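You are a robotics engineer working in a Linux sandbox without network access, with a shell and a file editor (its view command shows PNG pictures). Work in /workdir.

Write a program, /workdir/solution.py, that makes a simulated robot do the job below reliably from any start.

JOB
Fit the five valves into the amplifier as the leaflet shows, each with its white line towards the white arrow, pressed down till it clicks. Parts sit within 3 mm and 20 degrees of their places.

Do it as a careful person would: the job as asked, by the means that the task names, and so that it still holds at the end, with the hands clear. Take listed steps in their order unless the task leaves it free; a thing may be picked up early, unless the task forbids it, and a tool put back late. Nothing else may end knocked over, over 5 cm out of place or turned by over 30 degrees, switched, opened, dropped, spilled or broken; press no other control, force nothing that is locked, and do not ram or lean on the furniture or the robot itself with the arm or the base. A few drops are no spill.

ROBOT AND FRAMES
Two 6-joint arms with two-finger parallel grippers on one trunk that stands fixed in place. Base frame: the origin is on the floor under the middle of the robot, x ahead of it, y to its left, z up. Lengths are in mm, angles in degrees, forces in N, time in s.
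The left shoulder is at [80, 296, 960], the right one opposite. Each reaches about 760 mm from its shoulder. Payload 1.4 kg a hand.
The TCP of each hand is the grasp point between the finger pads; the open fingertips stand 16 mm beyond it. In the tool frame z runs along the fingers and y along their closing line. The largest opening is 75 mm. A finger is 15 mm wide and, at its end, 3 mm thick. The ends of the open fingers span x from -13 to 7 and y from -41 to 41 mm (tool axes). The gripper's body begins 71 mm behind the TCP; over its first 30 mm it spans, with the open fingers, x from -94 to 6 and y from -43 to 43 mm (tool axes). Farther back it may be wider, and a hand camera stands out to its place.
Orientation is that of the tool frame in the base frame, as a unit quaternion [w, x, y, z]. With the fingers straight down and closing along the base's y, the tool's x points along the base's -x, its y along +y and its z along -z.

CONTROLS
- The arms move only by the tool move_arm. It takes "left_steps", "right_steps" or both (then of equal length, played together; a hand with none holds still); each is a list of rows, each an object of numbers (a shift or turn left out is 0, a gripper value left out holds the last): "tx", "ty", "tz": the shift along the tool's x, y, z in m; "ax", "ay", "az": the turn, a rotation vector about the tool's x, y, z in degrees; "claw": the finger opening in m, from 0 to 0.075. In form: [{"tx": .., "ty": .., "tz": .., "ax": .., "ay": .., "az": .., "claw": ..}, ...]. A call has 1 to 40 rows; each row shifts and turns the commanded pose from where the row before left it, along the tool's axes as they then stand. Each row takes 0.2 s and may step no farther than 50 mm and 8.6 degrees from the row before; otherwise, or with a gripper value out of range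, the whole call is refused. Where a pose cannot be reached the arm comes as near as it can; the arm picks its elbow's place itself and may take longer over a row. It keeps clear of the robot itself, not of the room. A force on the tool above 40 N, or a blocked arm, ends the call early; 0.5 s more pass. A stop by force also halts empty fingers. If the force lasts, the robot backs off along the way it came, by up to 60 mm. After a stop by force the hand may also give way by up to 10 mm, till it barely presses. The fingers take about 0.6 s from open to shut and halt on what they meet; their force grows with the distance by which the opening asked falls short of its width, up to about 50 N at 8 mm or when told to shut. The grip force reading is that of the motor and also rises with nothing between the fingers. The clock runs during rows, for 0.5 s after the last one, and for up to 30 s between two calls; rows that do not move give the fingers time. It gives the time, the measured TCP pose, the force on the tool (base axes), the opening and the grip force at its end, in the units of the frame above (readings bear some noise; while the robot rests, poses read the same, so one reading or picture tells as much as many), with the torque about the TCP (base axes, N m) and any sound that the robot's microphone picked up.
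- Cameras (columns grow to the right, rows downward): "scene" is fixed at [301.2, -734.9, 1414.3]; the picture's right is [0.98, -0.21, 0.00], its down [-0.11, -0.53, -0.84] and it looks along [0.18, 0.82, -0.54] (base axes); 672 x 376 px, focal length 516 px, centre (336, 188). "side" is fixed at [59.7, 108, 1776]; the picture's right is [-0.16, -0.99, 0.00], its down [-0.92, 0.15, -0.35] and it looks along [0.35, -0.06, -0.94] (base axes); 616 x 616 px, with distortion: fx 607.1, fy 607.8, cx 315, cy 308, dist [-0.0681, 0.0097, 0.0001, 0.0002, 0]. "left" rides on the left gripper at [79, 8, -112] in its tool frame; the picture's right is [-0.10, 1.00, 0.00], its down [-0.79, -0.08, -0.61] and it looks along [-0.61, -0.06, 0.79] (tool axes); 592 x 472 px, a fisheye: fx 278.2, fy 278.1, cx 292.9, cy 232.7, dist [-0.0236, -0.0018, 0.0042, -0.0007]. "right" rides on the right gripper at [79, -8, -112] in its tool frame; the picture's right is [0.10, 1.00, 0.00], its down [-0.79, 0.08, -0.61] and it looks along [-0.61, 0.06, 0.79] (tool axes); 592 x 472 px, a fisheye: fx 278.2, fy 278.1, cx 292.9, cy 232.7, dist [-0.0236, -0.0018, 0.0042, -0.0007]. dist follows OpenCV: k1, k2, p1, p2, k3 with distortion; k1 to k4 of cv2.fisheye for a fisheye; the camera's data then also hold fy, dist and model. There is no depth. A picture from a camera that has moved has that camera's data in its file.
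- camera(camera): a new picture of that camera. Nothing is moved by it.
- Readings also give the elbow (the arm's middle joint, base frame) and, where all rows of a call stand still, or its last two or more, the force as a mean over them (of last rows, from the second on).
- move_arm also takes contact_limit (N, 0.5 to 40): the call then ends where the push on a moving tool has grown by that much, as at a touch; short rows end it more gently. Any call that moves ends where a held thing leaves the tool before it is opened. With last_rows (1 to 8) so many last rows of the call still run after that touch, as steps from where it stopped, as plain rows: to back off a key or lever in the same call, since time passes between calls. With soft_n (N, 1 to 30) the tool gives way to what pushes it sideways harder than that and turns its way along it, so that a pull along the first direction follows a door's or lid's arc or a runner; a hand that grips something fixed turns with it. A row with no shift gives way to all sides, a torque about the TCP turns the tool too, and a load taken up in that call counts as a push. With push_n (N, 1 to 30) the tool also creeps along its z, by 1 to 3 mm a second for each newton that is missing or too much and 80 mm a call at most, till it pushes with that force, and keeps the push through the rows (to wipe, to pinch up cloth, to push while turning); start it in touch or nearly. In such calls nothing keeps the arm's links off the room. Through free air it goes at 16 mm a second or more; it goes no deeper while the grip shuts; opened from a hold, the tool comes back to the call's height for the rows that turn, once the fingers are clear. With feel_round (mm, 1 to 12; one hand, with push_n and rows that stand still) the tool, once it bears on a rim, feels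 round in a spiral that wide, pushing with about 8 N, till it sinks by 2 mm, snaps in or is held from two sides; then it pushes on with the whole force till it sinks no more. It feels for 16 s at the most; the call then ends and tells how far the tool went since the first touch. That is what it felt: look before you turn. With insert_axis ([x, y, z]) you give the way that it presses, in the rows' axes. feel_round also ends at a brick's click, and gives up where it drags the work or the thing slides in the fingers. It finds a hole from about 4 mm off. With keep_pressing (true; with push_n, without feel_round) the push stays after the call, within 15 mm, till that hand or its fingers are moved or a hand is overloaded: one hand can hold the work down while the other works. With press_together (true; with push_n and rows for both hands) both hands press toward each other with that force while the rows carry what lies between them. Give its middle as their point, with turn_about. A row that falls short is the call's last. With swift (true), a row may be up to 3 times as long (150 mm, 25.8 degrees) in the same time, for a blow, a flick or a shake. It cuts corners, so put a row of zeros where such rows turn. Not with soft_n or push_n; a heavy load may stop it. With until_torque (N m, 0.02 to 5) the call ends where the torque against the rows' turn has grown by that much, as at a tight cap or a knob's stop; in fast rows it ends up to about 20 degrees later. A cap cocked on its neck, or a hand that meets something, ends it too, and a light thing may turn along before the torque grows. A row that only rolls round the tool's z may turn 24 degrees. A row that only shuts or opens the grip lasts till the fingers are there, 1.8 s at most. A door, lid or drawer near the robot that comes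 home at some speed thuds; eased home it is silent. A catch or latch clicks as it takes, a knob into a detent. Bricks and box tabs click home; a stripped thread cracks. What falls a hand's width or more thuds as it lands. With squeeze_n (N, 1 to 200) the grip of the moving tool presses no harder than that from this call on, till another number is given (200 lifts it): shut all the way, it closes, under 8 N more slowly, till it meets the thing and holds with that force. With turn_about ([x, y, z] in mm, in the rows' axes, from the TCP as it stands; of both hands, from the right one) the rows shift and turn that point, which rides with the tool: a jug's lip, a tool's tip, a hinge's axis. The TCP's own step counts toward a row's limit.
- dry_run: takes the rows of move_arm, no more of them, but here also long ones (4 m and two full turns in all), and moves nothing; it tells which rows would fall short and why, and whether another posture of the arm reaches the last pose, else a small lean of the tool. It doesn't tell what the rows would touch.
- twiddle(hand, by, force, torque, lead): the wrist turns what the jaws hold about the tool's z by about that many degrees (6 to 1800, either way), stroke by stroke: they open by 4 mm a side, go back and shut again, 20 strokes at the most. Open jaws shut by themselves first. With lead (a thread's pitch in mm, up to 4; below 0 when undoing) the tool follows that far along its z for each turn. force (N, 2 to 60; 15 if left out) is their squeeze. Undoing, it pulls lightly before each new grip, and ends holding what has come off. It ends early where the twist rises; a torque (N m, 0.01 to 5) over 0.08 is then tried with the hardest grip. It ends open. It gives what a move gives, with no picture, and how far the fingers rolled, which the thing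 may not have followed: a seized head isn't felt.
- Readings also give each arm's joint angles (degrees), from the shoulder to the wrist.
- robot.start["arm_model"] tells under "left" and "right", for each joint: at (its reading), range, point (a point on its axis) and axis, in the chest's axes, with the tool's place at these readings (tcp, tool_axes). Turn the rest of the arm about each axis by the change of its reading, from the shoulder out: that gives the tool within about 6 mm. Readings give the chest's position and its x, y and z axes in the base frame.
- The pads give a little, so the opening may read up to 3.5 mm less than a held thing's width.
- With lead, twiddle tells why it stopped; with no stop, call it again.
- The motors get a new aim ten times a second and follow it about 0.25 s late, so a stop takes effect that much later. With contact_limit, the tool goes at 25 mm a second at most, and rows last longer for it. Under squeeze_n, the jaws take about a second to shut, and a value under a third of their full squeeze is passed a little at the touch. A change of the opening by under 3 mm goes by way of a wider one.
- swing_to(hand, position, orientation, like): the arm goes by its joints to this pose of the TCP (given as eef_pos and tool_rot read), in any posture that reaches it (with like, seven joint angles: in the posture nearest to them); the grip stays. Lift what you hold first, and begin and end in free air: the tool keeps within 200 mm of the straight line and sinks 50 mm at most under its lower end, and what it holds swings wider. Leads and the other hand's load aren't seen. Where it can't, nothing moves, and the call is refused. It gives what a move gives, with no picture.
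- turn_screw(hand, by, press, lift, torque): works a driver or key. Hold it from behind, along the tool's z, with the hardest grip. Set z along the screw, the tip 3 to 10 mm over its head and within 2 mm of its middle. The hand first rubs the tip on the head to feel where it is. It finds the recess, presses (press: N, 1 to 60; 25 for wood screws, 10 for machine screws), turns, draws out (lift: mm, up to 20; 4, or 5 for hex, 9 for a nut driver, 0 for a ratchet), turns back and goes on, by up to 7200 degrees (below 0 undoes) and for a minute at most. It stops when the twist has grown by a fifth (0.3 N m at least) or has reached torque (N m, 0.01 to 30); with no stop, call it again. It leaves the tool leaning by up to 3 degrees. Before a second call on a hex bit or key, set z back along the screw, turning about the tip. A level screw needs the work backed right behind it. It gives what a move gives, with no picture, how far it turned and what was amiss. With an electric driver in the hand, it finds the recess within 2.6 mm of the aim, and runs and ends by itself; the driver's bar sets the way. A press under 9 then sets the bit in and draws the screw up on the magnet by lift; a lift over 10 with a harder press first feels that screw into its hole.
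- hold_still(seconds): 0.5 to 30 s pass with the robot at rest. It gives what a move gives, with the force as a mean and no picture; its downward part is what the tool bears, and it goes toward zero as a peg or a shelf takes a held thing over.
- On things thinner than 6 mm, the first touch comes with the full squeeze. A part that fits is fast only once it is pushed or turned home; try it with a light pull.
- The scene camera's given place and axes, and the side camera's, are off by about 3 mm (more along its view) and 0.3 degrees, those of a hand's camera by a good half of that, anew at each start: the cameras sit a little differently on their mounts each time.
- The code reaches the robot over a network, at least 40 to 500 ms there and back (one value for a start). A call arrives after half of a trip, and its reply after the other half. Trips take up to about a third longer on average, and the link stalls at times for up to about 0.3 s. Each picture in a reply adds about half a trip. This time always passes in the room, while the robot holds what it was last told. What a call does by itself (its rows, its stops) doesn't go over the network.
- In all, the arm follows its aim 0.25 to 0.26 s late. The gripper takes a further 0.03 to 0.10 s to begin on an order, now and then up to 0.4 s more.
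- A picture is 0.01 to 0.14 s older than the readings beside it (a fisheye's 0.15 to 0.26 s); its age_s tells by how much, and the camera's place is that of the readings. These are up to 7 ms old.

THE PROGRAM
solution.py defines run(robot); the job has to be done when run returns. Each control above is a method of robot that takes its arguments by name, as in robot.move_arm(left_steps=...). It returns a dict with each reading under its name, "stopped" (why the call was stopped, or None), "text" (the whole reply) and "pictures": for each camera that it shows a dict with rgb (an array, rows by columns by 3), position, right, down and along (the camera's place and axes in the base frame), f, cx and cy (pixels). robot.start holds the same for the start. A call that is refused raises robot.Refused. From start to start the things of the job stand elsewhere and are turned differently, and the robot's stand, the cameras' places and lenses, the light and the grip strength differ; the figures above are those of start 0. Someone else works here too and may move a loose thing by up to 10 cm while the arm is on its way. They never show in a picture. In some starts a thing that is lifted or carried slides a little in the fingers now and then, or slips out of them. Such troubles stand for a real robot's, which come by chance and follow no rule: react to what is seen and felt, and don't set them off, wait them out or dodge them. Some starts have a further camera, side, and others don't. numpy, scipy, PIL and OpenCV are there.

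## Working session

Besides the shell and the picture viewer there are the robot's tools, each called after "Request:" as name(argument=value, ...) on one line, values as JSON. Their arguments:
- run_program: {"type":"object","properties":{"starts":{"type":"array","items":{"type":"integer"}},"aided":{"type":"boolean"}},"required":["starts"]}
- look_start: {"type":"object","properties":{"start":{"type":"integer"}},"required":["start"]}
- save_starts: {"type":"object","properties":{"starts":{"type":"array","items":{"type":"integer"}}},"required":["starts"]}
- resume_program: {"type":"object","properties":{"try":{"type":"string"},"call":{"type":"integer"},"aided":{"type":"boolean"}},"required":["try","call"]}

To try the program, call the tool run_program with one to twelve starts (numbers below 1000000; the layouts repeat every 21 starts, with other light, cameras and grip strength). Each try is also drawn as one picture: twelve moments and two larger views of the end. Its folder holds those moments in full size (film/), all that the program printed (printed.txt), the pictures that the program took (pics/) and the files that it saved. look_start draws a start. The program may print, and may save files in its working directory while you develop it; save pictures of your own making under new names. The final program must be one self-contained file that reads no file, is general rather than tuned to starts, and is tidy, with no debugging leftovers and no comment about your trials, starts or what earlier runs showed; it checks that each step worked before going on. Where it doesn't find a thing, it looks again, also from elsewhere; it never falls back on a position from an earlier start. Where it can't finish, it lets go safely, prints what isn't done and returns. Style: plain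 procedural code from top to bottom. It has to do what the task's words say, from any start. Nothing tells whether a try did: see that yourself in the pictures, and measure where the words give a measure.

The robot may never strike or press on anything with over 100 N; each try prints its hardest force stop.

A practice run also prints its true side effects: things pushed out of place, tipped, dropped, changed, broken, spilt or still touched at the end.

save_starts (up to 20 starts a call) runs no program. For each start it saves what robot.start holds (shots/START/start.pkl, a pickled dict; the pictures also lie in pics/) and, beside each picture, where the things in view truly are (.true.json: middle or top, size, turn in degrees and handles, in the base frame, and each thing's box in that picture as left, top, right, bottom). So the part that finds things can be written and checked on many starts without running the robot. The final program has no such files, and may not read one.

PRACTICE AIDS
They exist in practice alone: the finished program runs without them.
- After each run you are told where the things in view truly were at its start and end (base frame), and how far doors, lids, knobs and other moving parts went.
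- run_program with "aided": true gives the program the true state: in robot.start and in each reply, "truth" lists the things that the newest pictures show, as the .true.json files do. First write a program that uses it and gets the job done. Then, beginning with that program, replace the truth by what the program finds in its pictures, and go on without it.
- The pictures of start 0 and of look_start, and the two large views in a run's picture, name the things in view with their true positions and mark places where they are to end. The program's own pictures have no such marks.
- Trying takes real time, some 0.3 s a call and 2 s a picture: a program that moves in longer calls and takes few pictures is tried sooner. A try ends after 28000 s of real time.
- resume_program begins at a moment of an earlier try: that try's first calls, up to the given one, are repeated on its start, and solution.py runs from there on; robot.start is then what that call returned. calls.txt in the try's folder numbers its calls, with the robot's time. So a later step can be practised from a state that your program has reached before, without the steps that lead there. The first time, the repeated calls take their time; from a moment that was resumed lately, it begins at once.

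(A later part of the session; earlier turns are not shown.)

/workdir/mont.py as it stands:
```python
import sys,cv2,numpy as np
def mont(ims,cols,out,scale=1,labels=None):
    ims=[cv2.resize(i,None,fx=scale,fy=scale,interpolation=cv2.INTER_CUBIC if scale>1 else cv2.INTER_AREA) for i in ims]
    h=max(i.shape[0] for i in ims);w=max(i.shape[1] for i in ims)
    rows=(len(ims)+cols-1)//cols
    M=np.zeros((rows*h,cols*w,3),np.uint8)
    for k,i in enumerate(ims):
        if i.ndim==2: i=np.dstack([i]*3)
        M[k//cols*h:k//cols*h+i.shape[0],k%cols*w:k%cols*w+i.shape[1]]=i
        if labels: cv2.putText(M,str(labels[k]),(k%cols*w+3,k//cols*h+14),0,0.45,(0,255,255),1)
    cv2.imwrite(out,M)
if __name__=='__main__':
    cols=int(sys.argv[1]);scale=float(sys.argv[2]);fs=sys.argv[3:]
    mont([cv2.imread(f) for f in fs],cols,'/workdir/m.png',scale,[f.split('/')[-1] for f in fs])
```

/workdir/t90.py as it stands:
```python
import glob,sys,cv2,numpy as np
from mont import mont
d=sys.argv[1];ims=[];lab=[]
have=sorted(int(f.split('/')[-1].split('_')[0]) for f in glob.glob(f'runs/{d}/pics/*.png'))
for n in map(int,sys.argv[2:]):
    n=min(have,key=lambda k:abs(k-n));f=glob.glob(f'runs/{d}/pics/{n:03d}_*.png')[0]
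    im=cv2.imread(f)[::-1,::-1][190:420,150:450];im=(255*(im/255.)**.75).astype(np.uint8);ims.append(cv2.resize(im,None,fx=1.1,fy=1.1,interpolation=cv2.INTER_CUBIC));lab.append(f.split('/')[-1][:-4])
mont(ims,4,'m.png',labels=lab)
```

```bash
cd /workdir && grep -n "^def " solution.py | sed -n 75,200p | head -80; sed -n '/^def pick_up/,$p' solution.py
```

```text
743:def seated_valves():
749:def resting_valves():
753:def floor_at(places):
763:def obstacles(without=None, stray=0):
782:def hand_points(arm, opening):
791:def load_points(arm):
798:def clearance(points, p, R, things):
808:def pose_cost(arm, p, R, opening, things, least=7):
820:def grasp_cost(arm, kind, centre, p, R, things, least=7):
829:def socket_cost(arm, p, R, opening, things):
842:def open_width(kind):
846:def upright_costs(kind, foot, things, socket=False):
859:def free_spots(things, radius):
865:def onward_costs(places):
871:def routes(valve, index):
887:def lacking_turn(line):
892:def plan_upright(valve, places):
900:def plan_insert(arm, index):
909:def plan_staging(arm, places):
921:def grip_point(valve):
928:def plan_lying(valve):
956:def hands_apart(arm, p, R):
965:def view_pose(arm, target, azimuth, distance, tilt):
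986:def picture_of(arm):
996:def place_camera(arm, cam):
1019:def look(arm):
1023:def look_at(arm, target, azimuth, distance, tilt):
1033:def find_amp(filled):
1058:def amp_in_place():
1064:def survey():
1091:def see_valve(cam, valve, reach, depth):
1119:def check_ends(cam, valve):
1129:def in_plain_view(cam, valve):
1136:def inspect(arm, valve, azimuth, from_top):
1156:def holding(arm):
1160:def held_pose(arm):
1166:def note_grasp(arm, foot, axis, line):
1171:def see_load(arm, watched=False):
1208:def sits_home(arm, valve):
1225:def carry_pose(arm, foot, axis, line):
1233:def relax(arm):
1239:def touch_down(arm, farthest):
1248:def let_go(arm, opening):
1255:def pick_up(arm, valve, attitude):
1289:def put_down(arm, foot, axis, line):
1306:def land(arm, seat, line):
1333:def press(arm, p, R, force):
1339:def press_home(arm, seat, line):
1355:def insert(arm, index, line):
1387:def plan(valve, places):
1391:def lay_down(arm, centre, direction):
1399:def advance(valve, index):
1435:def free_hand(arm):
1460:def next_valve(index, setbacks):
1481:def fill_socket(index):
1498:def begin(robot):
1508:def run(robot):
def pick_up(arm, valve, attitude):
    """Lower the open fingers round a valve that has just been seen, centre them by sight, shut them and lift."""
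    shape, upright, planned = SHAPE[valve["kind"]], standing(valve), bearing(valve["axis"])

    def grip_pose():
        turn = align(UP, valve["axis"]) if upright else rz(bearing(valve["axis"]) - planned)
        return grip_point(valve), turn @ attitude

    set_opening(arm, open_width(valve["kind"]))
    p, R = grip_pose()
    hover = 26 + (shape["height"] - shape["grip"] if upright else shape["radius"])
    if not (park(other(arm)) and travel(arm, p + hover * UP, R) and see_valve(look(arm), valve, 12, 1.5)):
        return False
    for gap in (14, 5, 0, 0, 0, 0, 0, 0):
        p, R = grip_pose()
        if np.all(np.abs((p - true_pose(arm)[0]) @ R) < (3, 1.3, 3)):
            break
        if not glide(arm, p + gap * UP, R, tries=2):
            return False
        see_valve(look(arm), valve, 4, 0.4)
    if np.linalg.norm(p - true_pose(arm)[0]) > 6:
        return False
    note_grasp(arm, valve["foot"], valve["axis"], valve["line"])
    set_opening(arm, shape["width"] - SQUEEZE)
    arm["load"], arm["fits"], JOB["surveyed"] = valve, [], False
    if not (holding(arm) and rise(arm, 12, pace=3) and rise(arm, 20)):
        return False
    if true_pose(arm)[0][2] < p[2] + 10:
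        relax(arm)
        let_go(arm, shape["width"] + 14)
        return False
    return see_load(arm)


def put_down(arm, foot, axis, line):
    """Set the held valve on the table, and leave it there."""
    valve = arm["load"]
    if not travel(arm, *carry_pose(arm, foot + 28 * UP, axis, line)):
        return False
    for gap in (18, 10):
        see_load(arm)
        seen = held_pose(arm)[2]
        line = line if seen @ line > 0.95 else unit(seen - (seen @ axis) * axis)
        if not (holding(arm) and glide(arm, *carry_pose(arm, foot + gap * UP, axis, line), tries=2)):
            return False
    touch_down(arm, 44)
    valve.update(foot=np.r_[held_pose(arm)[0][:2], foot[2]], axis=axis, line=line, hints=0)
    let_go(arm, open_width(valve["kind"]))
    return True


def land(arm, seat, line):
    """Steer the held valve by sight until its pins rest in the mouth of a socket, its line facing the right way."""
    depth, attitude = 0, None
    for _ in range(36):
        if not see_load(arm, watched=True):
            return False
        foot, axis, seen = held_pose(arm)
        if seen @ line < 0.8 or axis[2] < 0.94:
            return False
        off, gap, square = np.hypot(*(foot - seat)[:2]), foot[2] - seat[2], axis[2] > 0.9985 and seen @ line > 0.993
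        if gap < -2 and off < 3 or square and off < 2 and gap < 0.6 + depth / 4:
            return arm["load"]["sure"]
        if attitude is None or not square:
            attitude = carry_pose(arm, seat, UP, line)[1]
        over = seat - attitude @ arm["grasp"][0]
        if square and gap < 10 and off < 2:
            depth += 1.5
            moved_on = glide(arm, over - depth * UP, attitude, pace=2.5)
        elif gap < 3:
            depth, moved_on = 0, rise(arm, 8 - gap, pace=3)
        else:
            depth, moved_on = 0, glide(arm, over + max(6.5, gap / 2.2) * UP, attitude, tries=2)
        if not moved_on:
            return False
    return False


def press(arm, p, R, force):
    """Lean down on the held valve with a force, keeping the hand over p at the attitude R."""
    arm["pressing"] = True
    return command(arm, [leaning(arm, sinking(arm, np.r_[p[:2], true_pose(arm)[0][2] - 1], R), force)])


def press_home(arm, seat, line):
    """Press on the valve harder and harder, for as long as it stands in the socket's mouth, until it clicks."""
    p, R = carry_pose(arm, seat, UP, line)
    for force in (1, 3, 5, 7, 9, 4):  # easing off at last, since a click is not heard while pictures are taken
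        if not press(arm, p, R, force) or JOB["clicked"]:
            return
    see_load(arm, watched=True)
    foot, axis, seen = held_pose(arm)
    entered = foot[2] < seat[2] - 1.5 and np.hypot(*(foot - seat)[:2]) < 3
    if holding(arm) and entered and min(axis[2], seen @ line) > 0.98:
        # Forces that the arm cannot hold for long are passed in one go.
        for force in [force for force in range(11, 21, 2) if bend(arm, read_joints(arm), force) < 16] + [24]:
            if not press(arm, *carry_pose(arm, seat, UP, line), force) or JOB["clicked"]:
                return


def insert(arm, index, line):
    """Set the held valve into its socket, with the other hand's camera looking on, and press it home."""
    valve, seat = arm["load"], socket_top(JOB["amp"], index)
    if not travel(arm, *carry_pose(arm, seat + 26 * UP, UP, line)):
        return False
    for aside in (70, 55, 85):
        cam = look_at(other(arm), seat + 15 * UP, azimuth_of(true_pose(arm)[1]) + SIDE[arm["hand"]] * aside, 250, 36)
        if cam and cam["placed"]:
            break
    else:
        if not look(arm)["placed"]:
            return False
    JOB["clicked"] = False
    for attempt in range(6):
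        if not land(arm, seat, line):
            return False
        press_home(arm, seat, line)
        relax(arm)
        if JOB["clicked"]:
            valve.update(foot=np.r_[seat[:2], CHASSIS], axis=UP, line=line)
            let_go(arm, reading(arm, "gripper_width") + 12)
            if not sits_home(arm, valve):
                return False
            JOB.update(valves=[v for v in JOB["valves"] if v is not valve], tried=[])
            JOB["amp"]["filled"] = index + 1
            return True
        # A valve that has entered gets a second push before it is lifted out and set in afresh.
        if see_load(arm, watched=True) and (attempt % 2 or held_pose(arm)[0][2] > seat[2] - 3):
            rise(arm, seat[2] + 9 - held_pose(arm)[0][2], pace=3)
    return False


def plan(valve, places):
    return (*plan_upright(valve, places), None) if standing(valve) else plan_lying(valve)


def lay_down(arm, centre, direction):
    """Lay the held valve on its side, its middle over a place and its top towards a direction."""
    kind, (_, held_axis, held_line) = arm["load"]["kind"], held_pose(arm)
    axis, swing = lying_axes(kind, direction), rz(direction - bearing(held_axis))
    return put_down(arm, resting_feet(kind, centre[None, :2], axis)[0], axis,
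                    align(swing @ held_axis, axis) @ swing @ held_line)


def advance(valve, index):
    """Handle a valve once: into its socket if it is due and a hand can turn it right on the way, else a step nearer."""
    arm = min(JOB["arms"], key=lambda a: np.linalg.norm(middle(valve) - shoulder(a)))
    azimuth = bearing(middle(valve) - shoulder(arm))
    for first_look in (True, False):
        if not inspect(arm, valve, azimuth, from_top=first_look):
            return False
        places, looker = routes(valve, index), arm
        cost, arm, attitude, bed = plan(valve, places)
        if cost == np.inf or arm is looker:
            break
        azimuth = azimuth_of(attitude) if standing(valve) else bearing(middle(valve) - shoulder(arm))
    upright = standing(valve)
    if cost == np.inf:
        return False
    JOB["tried"].append((arm, grip_point(valve), attitude))
    if not pick_up(arm, valve, attitude):
        return False
    calibrate()
    if bed:
        return lay_down(arm, *bed)
    cost, foot, line = plan_staging(arm, places)
    ready = upright and valve["sure"] and index == JOB["amp"]["filled"]
    direct, arrow = plan_insert(arm, index) if ready else (np.inf, None)
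    if direct < cost:
        JOB["tried"].append((arm, *carry_pose(arm, np.r_[places[0][0][:2], CHASSIS], UP, arrow)))
        return insert(arm, index, arrow)
    if cost == np.inf:
        return False
    pose = carry_pose(arm, foot, UP, line)
    if put_down(arm, foot, UP, line):
        return True
    JOB["tried"].append((arm, *pose))
    return False


def free_hand(arm):
    """After a setback: put down whatever the hand still holds, and take it up out of the way."""
    if holding(arm):
        park(other(arm))
        rise(arm, 30, pace=4)
        see_load(arm)
    if holding(arm):
        valve, (_, axis, line) = arm["load"], held_pose(arm)
        cost, foot, turned = plan_staging(arm, routes(valve, ORDER.index(valve["kind"])))
        if cost == np.inf or not put_down(arm, foot, UP, turned):
            spots = [foot for foot, _ in free_spots(obstacles(valve), 35)] or [on_amp(JOB["amp"], (-150, -150, TABLE))]
            spot = max(spots, key=lambda foot: margin(joints_for(arm, *carry_pose(arm, foot, axis, line))))
            shape = SHAPE[valve["kind"]]
            lift = shape["radius"] * np.hypot(*axis[:2]) + shape["height"] * max(0, -axis[2])
            if holding(arm) and not put_down(arm, spot + lift * UP, axis, line):
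                touch_down(arm, 200)
    if arm["load"] is not None:
        let_go(arm, reading(arm, "gripper_width") + 14)
    if true_pose(arm)[0][2] < 920:
        rise(arm, 930 - true_pose(arm)[0][2], pace=6)
    set_opening(arm, 75)


# ---------------------------------------------------------------- the job

def next_valve(index, setbacks):
    """The valve to handle next and its socket: one of the kind that is due, or one that stands in its way."""
    def effort(valve):
        if standing(valve):
            cost = upright_costs(valve["kind"], valve["foot"], obstacles(valve)).min()
        else:
            cost = plan_lying(valve)[0] + 10
        return cost + np.linalg.norm(valve["foot"] - on_amp(JOB["amp"], (-150, 0, TABLE))) / 50

    loose = JOB["valves"]
    due = sorted(((effort(v), i) for i, v in enumerate(loose) if v["kind"] == ORDER[index]))
    free = [loose[i] for cost, i in due if cost < np.inf]
    if free or not due:
        return (free[setbacks // 3 % len(free)] if free else None), index
    wanted = loose[due[setbacks % len(due)][1]]
    near = [v for v in loose if v["kind"] != wanted["kind"]
            and np.linalg.norm(middle(v) - middle(wanted)) < 170 and effort(v) < np.inf]
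    valve = min(near, key=lambda v: np.linalg.norm(middle(v) - middle(wanted)), default=wanted)
    return valve, index if valve is wanted else len(ORDER) - 1 - ORDER[::-1].index(valve["kind"])


def fill_socket(index):
    """Work at one socket until its valve is seated, or too much has gone wrong."""
    setbacks = 0
    for _ in range(20):
        valve, socket = next_valve(index, setbacks)
        if valve is None or not advance(valve, socket):
            setbacks += 1 if valve else 3
            for arm in JOB["arms"]:
                free_hand(arm)
            if setbacks > 8 or not (amp_in_place() or find_amp(index)):
                break
            survey()
        elif JOB["amp"]["filled"] > index:
            return True
    return False


def begin(robot):
    JOB.update(robot=robot, readings=robot.start, amp=None, rack=None, valves=[], tried=[],
               clicked=False, surveyed=False)
    JOB["arms"] = [dict(hand=hand, offsets=np.zeros(9), shift=np.zeros(3), twist=np.eye(3),
                        trim=np.array([0, -0.2, 0, -0.15, 0, 0]),
                        sightings=[], load=None, fits=[], adrift=False, pressing=False) for hand in SIDE]
    for arm in JOB["arms"]:
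        arm["aim"] = read_pose(arm)


def run(robot):
    begin(robot)
    if not find_amp(0):
        print("Not done: the amplifier's sockets were not found, so no valve is fitted.")
        return
    survey()
    for index in range(len(ORDER)):
        if not fill_socket(index):
            print("Not done: no valve is fitted in", ", ".join(f"V{i + 1}" for i in range(index, len(ORDER))))
            break
    else:
        print("All five valves have clicked home.")
    for arm in JOB["arms"]:
        park(arm)
```

```bash
cd /workdir && python3 t90.py 036_start270 452 463 470 475 492 505 512 518 536 550 557 563 579 592 603 609 626 642 650 656 672 685 692 698 713 730 740 746 764 780 790 796
```

```text
(no output)
```

View /workdir/m.png

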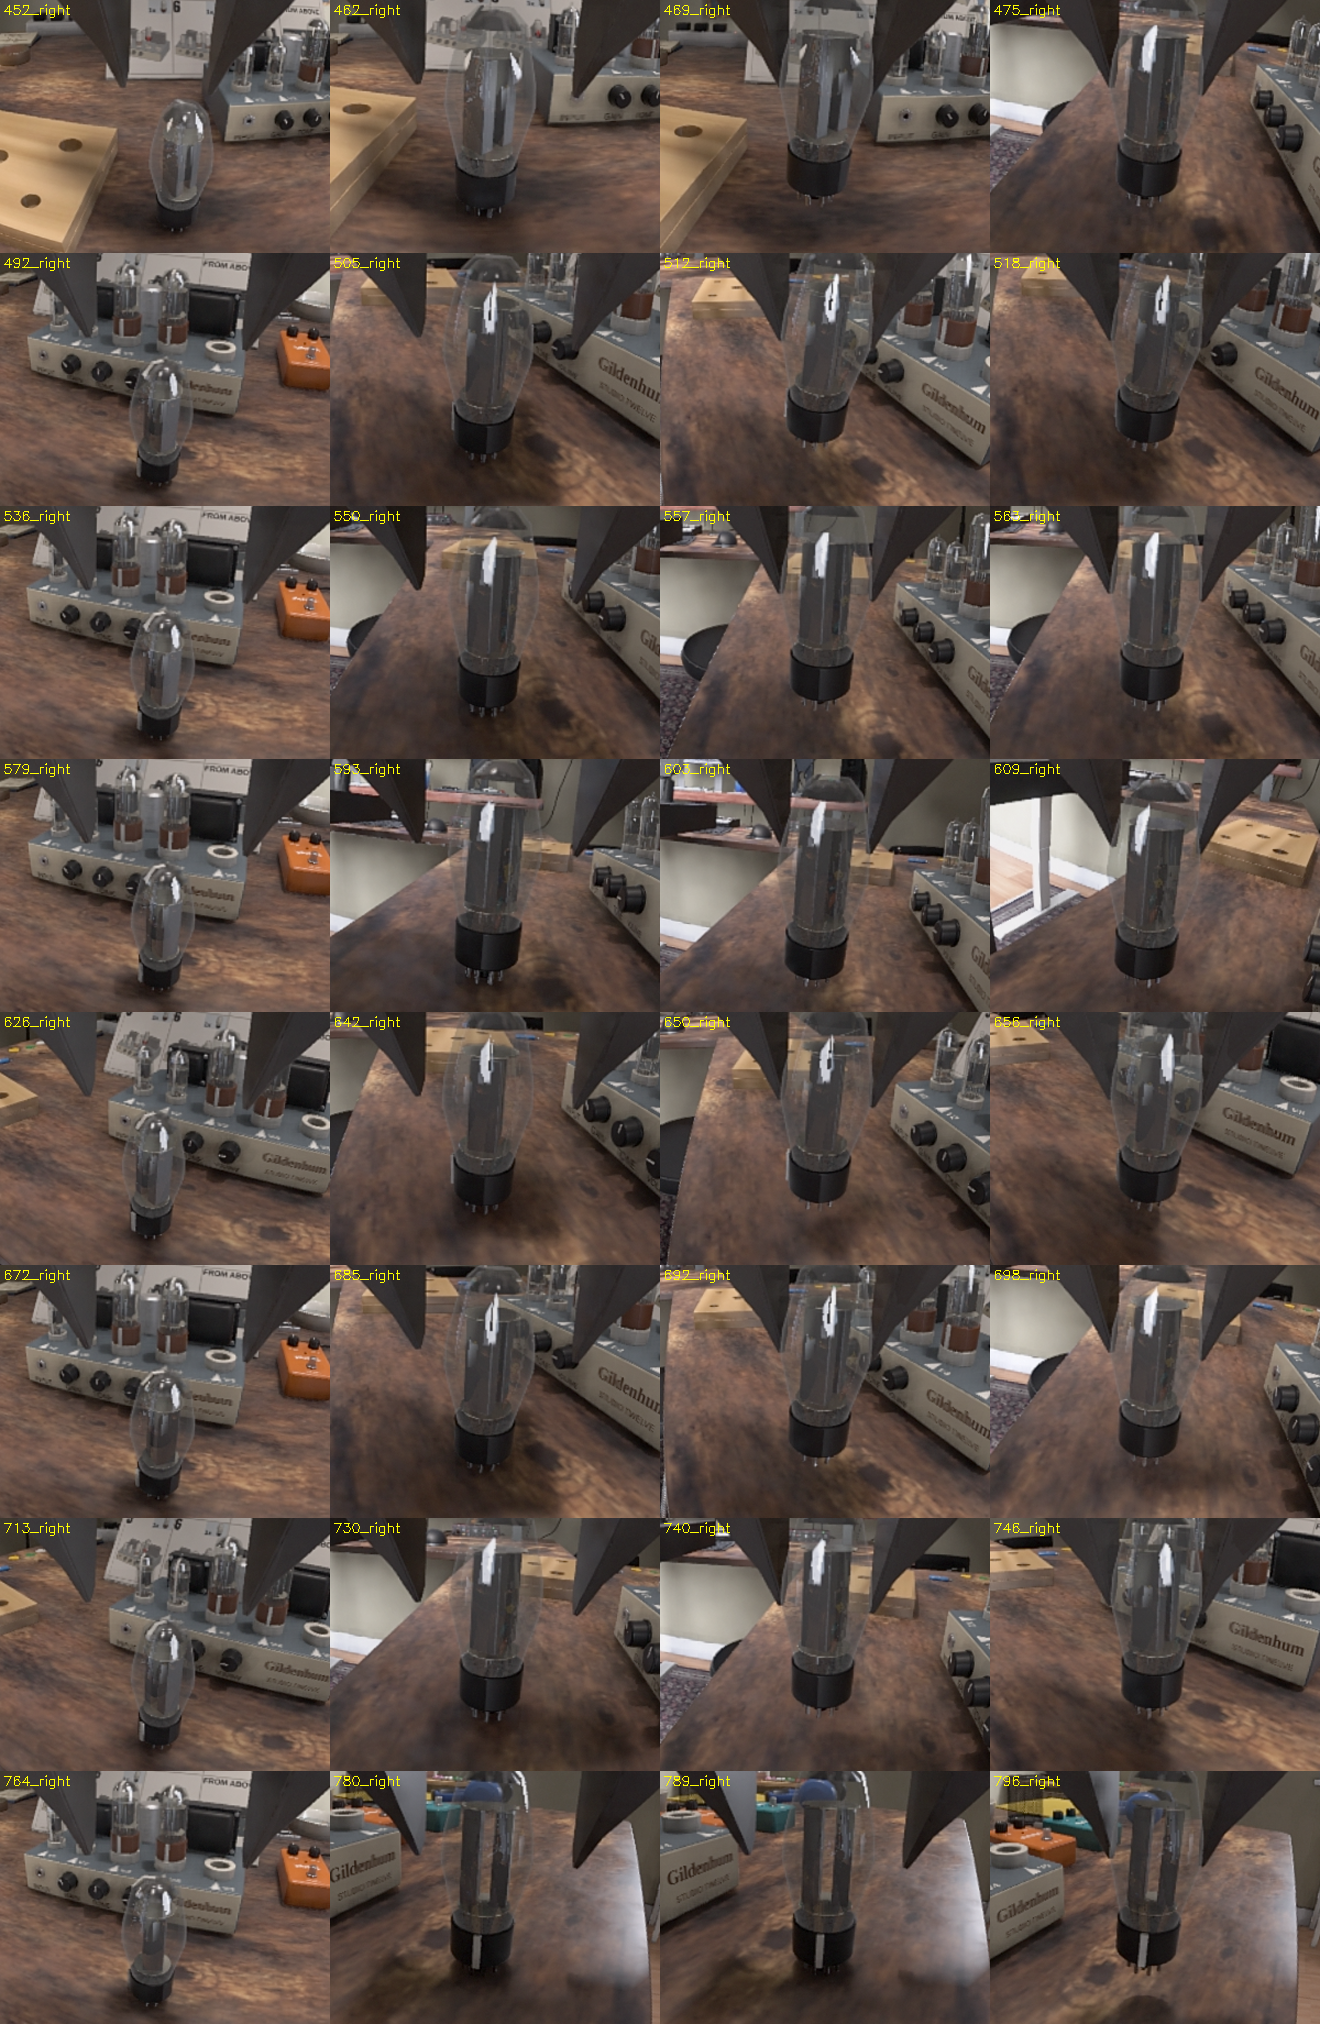

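```bash
cd /workdir && grep -n "def line_evidence" -A42 solution.py; grep -n "def facing" -A8 solution.py; grep -n "def fit_resting" -A22 solution.py;  grep -n "def fit_valve" -A40 solution.py; grep -n "line_evidence" solution.py; cat runs/036_start270/pics/505_right.json; cat t92.py
```

```text
608:def line_evidence(cam, kind, foot, axis):
609-    """Directions all round a valve, and how much the picture speaks for the white line running along each.
610-    The line is brighter than what is beside it and, unlike a glint or a gap between the plates, even all along."""
611-    low, high, radius, half = SHAPE[kind]["line"]
612-    lines, evidence = heading(np.arange(0, 360, 2)) @ align(UP, axis).T, 0
613-    side = [(z, radius) for z in np.linspace(low + 2, high - 1.5, 16)]
614-    for path, weight in ((np.array(side), 1), (np.array(SHAPE[kind]["stripe"]), 0.5)):
615-        (z, r), (dz, dr) = path.T[..., None], unit(np.gradient(path, axis=0)).T[..., None]
616-        points, normals = foot + z * axis + r * lines[:, None], dz * lines[:, None] - dr * axis
617-        aside = (half + 1.2) * np.cross(axis, lines)[:, None]
618-        left, centre, right = [sample(cam["light"], project(cam, points + s * aside)) for s in (-1, 0, 1)]
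619-        squarely = (normals * unit(cam["p"] - points)).sum(2)
620-        shown = np.clip((squarely - 0.15) / 0.3, 0, 1) * sample(cam["clear"], project(cam, points))
621-        contrast = np.clip(centre - 0.7 * np.maximum(left, right) - 0.3 * np.minimum(left, right), -0.1, 0.6)
622-        unevenness = np.minimum(np.abs(np.gradient(centre, axis=1)), 0.3)
623-        evidence = evidence + weight * (shown * (0.1 + contrast - 2 * unevenness)).mean(1)
624-    return lines, np.mean([np.roll(evidence, i) for i in range(-2, 3)], 0)
625-
626-
627-def wrong_colour(cam, valve):
628-    """By how much the base and the grey plates of a supposed valve are off their colours."""
629-    kind, foot, axis, excess = valve["kind"], valve["foot"], valve["axis"], 0
630-    for heights, (low, high) in (((15, 28), SHAPE[kind]["tint"]), ((38, SHAPE[kind]["height"] - 8), (-0.13, 0.14))):
631-        centres = foot + np.linspace(*heights, 8)[:, None, None] * axis
632-        points = centres + 0.7 * SHAPE[kind]["radius"] * heading(np.arange(0, 360, 45)) @ align(UP, axis).T
633-        near_side = ((points - centres) * (cam["p"] - foot)).sum(2) > 0
634-        warmth = np.median(sample(cam["warmth"], project(cam, points))[near_side])
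635-        excess += max(0, low - warmth, warmth - high)
636-    return excess
637-
638-
639-def resting_feet(kind, places, axis):
640-    """The feet of valves that stand or lie with their middles over places."""
641-    floor, half = floor_at(places), SHAPE[kind]["height"] / 2
642-    level = np.where(floor == RACK_TOP, RACK_SEAT, floor) + half if axis[2] > 0.7 else floor + SHAPE[kind]["lying"][0]
643-    return np.c_[places, level] - half * axis
644-
645-
646-def lying_axes(kind, directions):
647-    return unit(heading(np.array(directions)) + np.tan(np.radians(SHAPE[kind]["lying"][1])) * UP)
648-
649-
650-def rough_scores(cam, kind, feet, axis):
573:def facing(cam, foot, axis, line):
574-    """The cosine of the angle round a valve from its line to the camera."""
575-    return line @ unit(np.cross(np.cross(axis, cam["p"] - foot), axis))
576-
577-
578-def fit_valve(cams, kind, foot, axis, spread, lean, line=None, effort=1.0):
579-    """The foot, axis and line near a guess that fit the pictures best, and how well. spread (mm) and lean
580-    (degrees) hold, as three rows each, the directions in which the guess may be off, and by how much."""
581-    random, centre = np.random.default_rng(0), 0.6 * SHAPE[kind]["height"]
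655:def fit_resting(cam, kind, foot, axis, depth, effort=1.0):
656-    """Fit a valve that stands or lies still, within a few millimetres across the ray and depth along it."""
657-    spread = view_axes(cam, foot + axis * SHAPE[kind]["height"] / 2) * [[2.5], [2.5], [depth]]
658-    lean = np.diag((0.7, 0.7, 0 if axis[2] > 0.7 else 4))
659-    foot, axis, _, score = fit_valve([cam], kind, foot, axis, spread, lean, None, effort)
660-    return dict(kind=kind, foot=foot, axis=axis, score=score)
661-
662-
663-def spot_valves(cam, kind, places):
664-    """The likeliest poses, standing or lying, of a kind of valve at any of the places."""
665-    greyness, found = (blur(cam["warmth"], 12) - blur(cam["warmth"], 2.5) + 1) * cam["clear"], []
666-    for axes, budget in ((UP[None], 3000), (lying_axes(kind, range(0, 360, 10)), 600)):
667-        middles = resting_feet(kind, places, axes[0]) + axes[0] * SHAPE[kind]["height"] / 2
668-        chosen = places[np.argsort(-sample(greyness, project(cam, middles)[:, None])[:, 0])[:budget]]
669-        scores = np.array([rough_scores(cam, kind, resting_feet(kind, chosen, axis), axis) for axis in axes])
670-        for _ in range(3 if len(axes) == 1 else 4):
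671-            way, i = np.unravel_index(scores.argmax(), scores.shape)
672-            valve = fit_resting(cam, kind, resting_feet(kind, chosen[i:i + 1], axes[way])[0], axes[way], 4, effort=0.35)
673-            found.append(dict(valve, eye=cam["p"], score=valve["score"] - 0.8 * wrong_colour(cam, valve)))
674-            scores[np.ix_(axes @ axes[way] > 0, np.linalg.norm(chosen - chosen[i], axis=1) < 20)] = -1
675-    return [valve for valve in found if valve["score"] > 0.3]
676-
677-
578:def fit_valve(cams, kind, foot, axis, spread, lean, line=None, effort=1.0):
579-    """The foot, axis and line near a guess that fit the pictures best, and how well. spread (mm) and lean
580-    (degrees) hold, as three rows each, the directions in which the guess may be off, and by how much."""
581-    random, centre = np.random.default_rng(0), 0.6 * SHAPE[kind]["height"]
582-    mean, scatter = np.zeros(7), np.eye(7)
583-    fields = [cam["edges"] * cam["free"][..., None] for cam in cams]
584-    lined = [line is not None and facing(cam, foot, axis, line) > 0.5 for cam in cams]
585-    for count, softness in [(1500, 1.6), (400, 1.2), (300, 0.8)] + [(200, 0.6)] * 2 + [(150, 0.5)] * 7:
586-        x = mean + random.standard_normal((int(effort * count), 7)) @ scatter
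587-        axes = unit(axis + np.cross(np.radians(x[:, 3:6] @ lean), axis))
588-        feet, score = foot + centre * (axis - axes) + x[:, :3] @ spread, 0
589-        if any(lined):
590-            lines = unit(np.cross(np.cross(axes, line + 0.1 * x[:, 6:] * np.cross(axis, line)), axes))
591-        for cam, field, line_shows in zip(cams, fields, lined):
592-            edges = [body_edges(cam, kind, feet, axes, 2.5)]
593-            if line_shows:
594-                edges.append(line_edges(kind, feet, axes, lines))
595-            points, along, shown = map(np.hstack, zip(*edges))
596-            uv, match = edge_match(cam, blur(field, softness), points, along)
597-            clear = sample(cam["clear"], uv.mean(0)[None])
598-            score = score + (match * shown * clear).sum(1) / max(clear.sum(), 0.5 * clear.size) / len(cams)
599-        best = np.argsort(0.002 * (x ** 2).sum(1) - score)[:20]
600-        mean = x[best[:8]].mean(0)
601-        scatter = np.linalg.cholesky(1.3 * np.cov(x[best].T) + 0.15 * scatter.T @ scatter).T
602-    best = best[:8]
603-    if any(lined):
604-        line = unit(lines[best].mean(0))
605-    return feet[best].mean(0), unit(axes[best].mean(0)), line, score[best[0]]
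606-
607-
608-def line_evidence(cam, kind, foot, axis):
609-    """Directions all round a valve, and how much the picture speaks for the white line running along each.
610-    The line is brighter than what is beside it and, unlike a glint or a gap between the plates, even all along."""
611-    low, high, radius, half = SHAPE[kind]["line"]
612-    lines, evidence = heading(np.arange(0, 360, 2)) @ align(UP, axis).T, 0
613-    side = [(z, radius) for z in np.linspace(low + 2, high - 1.5, 16)]
614-    for path, weight in ((np.array(side), 1), (np.array(SHAPE[kind]["stripe"]), 0.5)):
615-        (z, r), (dz, dr) = path.T[..., None], unit(np.gradient(path, axis=0)).T[..., None]
616-        points, normals = foot + z * axis + r * lines[:, None], dz * lines[:, None] - dr * axis
617-        aside = (half + 1.2) * np.cross(axis, lines)[:, None]
618-        left, centre, right = [sample(cam["light"], project(cam, points + s * aside)) for s in (-1, 0, 1)]
608:def line_evidence(cam, kind, foot, axis):
1108:    lines, evidence = line_evidence(cam, kind, valve["foot"], valve["axis"])
1188:    lines, evidence = line_evidence(cam, kind, foot, axis)
1216:            lines, evidence = line_evidence(cam, kind, foot, axis)
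{"position": [432.4, -343.5, 879.9], "right": [-0.8933, 0.449, -0.021], "down": [0.083, 0.2106, 0.974], "along": [0.4417, 0.8684, -0.2253], "f": 278.2, "cx": 292.9, "cy": 232.7, "fy": 278.1, "dist": [-0.0236, -0.0018, 0.0042, -0.0007], "model": "fisheye", "age_s": 0.178}from lib import *
import json,os
L=log('033_start259');REL={}
def axes(j):
    u,_,v=np.linalg.svd(np.array([j['right'],j['down'],j['along']],float).T);return u@v
for r in L:
    p,R=r['read'];REL[r['hand']]=((np.array(r['pic']['position'])-p)@R,R.T@axes(r['pic']))
amp=dict(L[20]['amp'],filled=0);seat=socket_top(amp,0)
F=sorted(glob.glob('runs/032_start259/pics/*.json'),key=lambda f:int(os.path.basename(f).split('_')[0]))
def load(n,opening=None):
    f=[f for f in F if int(os.path.basename(f).split('_')[0])==n][0];h=f.split('_')[-1][:-5];j=json.load(open(f));j['rgb']=cv2.imread(f[:-4]+'png')[...,::-1].copy()
    R=axes(j)@REL[h][1].T;p=np.array(j['position'])-R@REL[h][0]
    c=develop(j,p,R,opening or (19.6 if h=='right' else 75));c.update(rgb=j['rgb'],rot=R,hand=h);return c
if __name__=='__main__':
  for f in F:
    n=int(os.path.basename(f).split('_')[0])
    if 95<n<186:
        c=load(n);g,q=register(c,amp,[],35 if c['hand']=='right' else 60);R=g['R']@c['R'].T@c['rot']
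        if c['hand']=='right': print(n,'r q%.2f'%q,g['tcp']-c['tcp'],spin_of(g['R']@c['R'].T),'tcp-seat',g['tcp']-seat,'az %.0f tilt %.0f'%(azimuth_of(R),tilt_of(R)))
        elif n<104 or n>178: print(n,'l q%.2f'%q,g['tcp']-c['tcp'],spin_of(g['R']@c['R'].T),'eye-seat',g['p']-seat)
  print([(r['hand'][0],(r['p'] if r['hand']=='left' else r['tcp'])-seat,round(tilt_of(r['rot']))) for r in L if 'land' in r['by'] or 'see_load' in r['by']][1:9])
```

```bash
cd /workdir && grep -ln line_evidence t*.py; ls runs/*/log.pkl | wc -l; du -sh runs; cat mont.py; cat t97.py
```

```text
t34.py
t50.py
t52.py
t53.py
t59.py
t66.py
t74.py
93
13G	runs
import sys,cv2,numpy as np
def mont(ims,cols,out,scale=1,labels=None):
    ims=[cv2.resize(i,None,fx=scale,fy=scale,interpolation=cv2.INTER_CUBIC if scale>1 else cv2.INTER_AREA) for i in ims]
    h=max(i.shape[0] for i in ims);w=max(i.shape[1] for i in ims)
    rows=(len(ims)+cols-1)//cols
    M=np.zeros((rows*h,cols*w,3),np.uint8)
    for k,i in enumerate(ims):
        if i.ndim==2: i=np.dstack([i]*3)
        M[k//cols*h:k//cols*h+i.shape[0],k%cols*w:k%cols*w+i.shape[1]]=i
        if labels: cv2.putText(M,str(labels[k]),(k%cols*w+3,k//cols*h+14),0,0.45,(0,255,255),1)
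    cv2.imwrite(out,M)
if __name__=='__main__':
    cols=int(sys.argv[1]);scale=float(sys.argv[2]);fs=sys.argv[3:]
    mont([cv2.imread(f) for f in fs],cols,'/workdir/m.png',scale,[f.split('/')[-1] for f in fs])
from t95 import *
from multiprocessing import Pool
grid = np.mgrid[-270:220:4, -330:640:4].reshape(2, -1).T
grid = grid[(grid[:, 0] < np.where(np.abs(grid[:, 1]) < 135, 30, 140)) | (grid[:, 1] > 230)]
places = on_amp(JOB["amp"], np.c_[grid, np.full(len(grid), 790)])
def one(n):
    c=posed(n);return n,c['hand'],np.linalg.norm(c['p']-(381,-69,772)),sum((spot_valves(c,k,places[np.linalg.norm(places - c["p"], axis=1) < 480, :2]) for k in ('small','power','rectifier')),[])
if __name__=='__main__':
    N=[int(os.path.basename(f).split('_')[0]) for f in F];O=Pool(2).map(one,[n for n in N if 535<n<580]);S=[];pickle.dump(O,open('t97.pkl','wb'))
    for i,(n,h,d,s) in enumerate(O):
        print(n,h[0],'%.0f'%d,[(*middle(v)[:2].round().astype(int).tolist(),'s' if standing(v) else round(bearing(v['axis'])),round(float(v['score']),2)) for v in s if v['kind']=='small']);S+=s
        if i in (4,len(O)-1): print('  =>',[(v['kind'][:2],*middle(v)[:2].round().astype(int).tolist(),standing(v)) for v in agreed_valves(S,seated_valves())])
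```

```bash
cd /workdir; cat lib.py; cat t74.py; sed -n '/^def view_pose/,/^def picture_of/p' solution.py; sed -n '/^def plan_upright/,/^def plan_lying/p' solution.py; sed -n '/^def rough_scores/,/^def fit_resting/p' solution.py
```

```text
import glob,pickle,sys,time
from scipy.ndimage import maximum_filter
from mont import mont
for f in sorted(glob.glob('/workdir/src/[a-z]_*.py')): exec(compile(open(f).read(),f,'exec'))
np.set_printoptions(precision=1,suppress=True,linewidth=170)
def rpose(r,h):
    w,x,y,z=r[h+'_tool_rot'];return np.array(r[h+'_eef_pos']),Rotation.from_quat([x,y,z,w]).as_matrix()
def camof(r):
    h=[k for k in r['pictures']][0];p,R=rpose(r['last'],h);c=develop(r['pictures'][h],p,R,r['last'][h+'_gripper_width']);c['rgb']=r['pictures'][h]['rgb'];c['hand']=h;c['rot']=R;return c
def log(d): return pickle.load(open(f'/workdir/runs/{d}/log.pkl','rb'))
AMPS={0:(550,-150),1:(550,-100),2:(600,-50),3:(650,-100),4:(550,-150),5:(550,-150),6:(600,-50),7:(550,-150),8:(550,-150),9:(550,-100),10:(650,-150),12:(550,-150),13:(550,-150),14:(550,-100),16:(550,-100),17:(550,-150),18:(650,-150),19:(550,-100),20:(550,-150)}
def trueamp(d): 
    A=AMPS[int(d.split('start')[1])%21];return dict(xy=np.array([A[0]-22.7,A[1]]),yaw=0.,filled=0)
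def view(c,pts,s=4,pad=15,cols=None,box=None):
    uv=project(c,pts);lo=np.maximum(uv.min(0)-pad,0).astype(int);hi=np.minimum(uv.max(0)+pad,[592,472]).astype(int)
    if box is not None: m=(uv.min(0)+uv.max(0))/2;lo=np.clip(m-np.array(box)/2,0,np.array([592,472])-box).astype(int);hi=lo+box
    im=cv2.resize(c['rgb'][lo[1]:hi[1],lo[0]:hi[0],::-1],None,fx=s,fy=s,interpolation=cv2.INTER_CUBIC);im=(255*(im/255.)**.65).astype(np.uint8)
    for i,u in enumerate(uv): cv2.circle(im,tuple(((u-lo+.5)*s).astype(int).tolist()),1,(0,0,255) if cols is None else cols[i],-1)
    return im[::-1,::-1].copy()
def rec_cam(r):
    pic=dict(r['pic'],rgb=cv2.imdecode(r['png'],1));c=develop(pic,*r['read'],r['opening']);c.update(p=r['p'],R=r['R'],tcp=r['tcp'],rgb=pic['rgb'],placed=r['placed'],rot=r['rot']);return c
KN={'small':'small','brown':'power','tall ':'rectifier'}
def rec_truth(r):
    out=[]
    for t in r['truth']:
        if not t['name'].endswith('valve'): continue
        k=KN[t['name'][:5]];y=r['amp']['yaw'];c=on_amp(r['amp'],np.array(t['centre'])-(*r['trueamp'],0))
        a=UP.copy() if t['tilt']<45 else heading(t['yaw']-90+y)*np.sin(np.radians(t['tilt']))+UP*np.cos(np.radians(t['tilt']))
        f=c-a*SHAPE[k]['height']/2
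        if t['tilt']<=1: f[2]=t['foot_top_z'][0]
        out.append(dict(kind=k,foot=f,axis=a,line=heading(t['yaw']-90+y),tilt=t['tilt'],centre=c,held=r['load']==k and np.linalg.norm(c-r['tcp'])<40))
    return out
from lib import *
import os,re
# sits_home line test replay
from multiprocessing import Pool
def work(d):
    out=[]
    for a in log(d):
        if 'sits_home' in a['by'] and a['placed'] and a['filled']<5:
            k=ORDER[a['filled']];foot=on_amp(a['amp'],(0,SOCKET_Y[a['filled']],CHASSIS));line=heading(a['amp']['yaw']+180)
            T=[v for v in rec_truth(a) if v['kind']==k]
            if not T: continue
            v=min(T,key=lambda v:np.linalg.norm(v['foot']-foot));cam=rec_cam(a)
            f,ax,_,s=fit_valve([cam],k,foot,UP,np.diag((.6,.6,3)),np.eye(3),line);lines,e=line_evidence(cam,k,f,ax)
            out.append((d[-12:],a['n'],k[:3],s,f[2]-CHASSIS,e.max(),wrap(bearing(lines[e.argmax()])-bearing(line)),wrap(bearing(v['line'])-bearing(line)),np.linalg.norm(v['foot']-foot),v['foot'][2]-CHASSIS,SHAPE[k]['plain']))
    return out
R=sum(Pool(2).map(work,[d for d in sorted(os.listdir('runs')) if d[:3] in('026','028')],1),[])
n=0
for r in R:
    turned=abs(r[6])>18 if r[5]>r[10] else r[2]!='sma';verdict=r[3]>.25 and r[4]<3 and not turned;true=abs(r[7])<18 and r[8]<3
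    n+=verdict==true
    if verdict!=true or not true: print(*r[:3],'score %.2f z %.1f ev %.2f seen %.0f | true turn %.0f off %.1f z %.1f'%r[3:10],verdict,true)
print(n,len(R))
for k in ('sma','pow','rec'):
    A=np.array([r[3:8] for r in R if r[2]==k and abs(r[7])<18 and r[8]<3]);np.set_printoptions(precision=2);print(k,len(A),'min',A.min(0),'max',A.max(0))
def view_pose(arm, target, azimuth, distance, tilt):
    """A pose near the wanted one from which the hand's camera has the target in the clear part of its picture."""
    things, least, best = obstacles(), np.inf, None
    around = [valve for valve in resting_valves() if np.hypot(*(middle(valve) - target)[:2]) > 25]
    changes = np.array(list(product(range(-90, 91, 10), range(-14, 22, 7), (0, 30, 60), (0, -35, 35))))
    for cost, turn, lean, back, squint in sorted(zip(((changes / (15, 7, 35, 25)) ** 2).sum(1), *changes.T)):
        if cost >= least:
            break
        eye = target - (distance + back) * tool(azimuth + turn, tilt + lean) @ (-0.26, 0, 0.966)
        R = tool(azimuth + turn + squint, tilt + lean)
        p = eye - R @ CAMERA
        cost += sum(30 * np.clip(1 - sight_gap(eye, valve, target) / 17, 0, 1) ** 2
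                    for valve in around if (target - middle(valve)) @ (target - eye) > 0)
        cost += pose_cost(arm, p, R, 75, things, least=12) if hands_apart(arm, p, R) > 50 else np.inf
        if cost < least:
            least, best = cost, (p, R)
    return best


# ---------------------------------------------------------------- looking

def picture_of(arm):
def plan_upright(valve, places):
    """The cost, arm and tool attitude for picking up a standing valve."""
    onward = np.minimum(onward_costs(places)[:, :, lacking_turn(valve["line"])], 300)
    costs = upright_costs(valve["kind"], valve["foot"], obstacles(valve)) + onward
    a, t, z = np.unravel_index(costs.argmin(), costs.shape)
    return costs.min(), JOB["arms"][a], tool(AZIMUTHS[z], TILTS[t])


def plan_insert(arm, index):
    """The cost of taking the held valve to a socket, and the way its line is to face there."""
    foot, arrow, things = on_amp(JOB["amp"], (0, SOCKET_Y[index], CHASSIS)), JOB["amp"]["yaw"] + 180, obstacles()
    cost, turn = min((socket_cost(arm, *carry_pose(arm, foot, UP, heading(arrow + turn)),
                                  SHAPE[ORDER[index]]["width"], things)
                      + (turn / 3) ** 2, turn) for turn in range(-8, 9, 2))
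    return cost, heading(arrow + turn)


def plan_staging(arm, places):
    """The cost of standing the held valve on the best of the spots, the spot, and the way its line is to face there."""
    _, axis, line = arm["grasp"]
    R, n = true_pose(arm)[1], len(AZIMUTHS)
    R = align(R @ axis, UP) @ R
    a, t = int(arm["hand"] == "right"), np.argmin(np.abs(tilt_of(R) - TILTS))
    z, lacking = round((azimuth_of(R) - AZIMUTHS[0]) / 10), lacking_turn(R @ line)
    return min(((costs[a, t, (lacking - turn) % n, (z + turn) % n], foot, heading(bearing(R @ line) + 10 * turn))
                for foot, costs in places[1:] for turn in range(n)),
               key=lambda option: option[0], default=(np.inf, None, None))


def grip_point(valve):
    p = valve["foot"] + valve["axis"] * SHAPE[valve["kind"]]["grip"]
    if not standing(valve):
        p += (23 - SHAPE[valve["kind"]]["lying"][0]) * UP
    return p


def plan_lying(valve):
def rough_scores(cam, kind, feet, axis):
    points, along, shown = body_edges(cam, kind, feet, np.tile(axis, (len(feet), 1)), 6)
    return (edge_match(cam, blur(cam["edges"], 1.6), points, along)[1] * shown).mean(1)


def fit_resting(cam, kind, foot, axis, depth, effort=1.0):
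```

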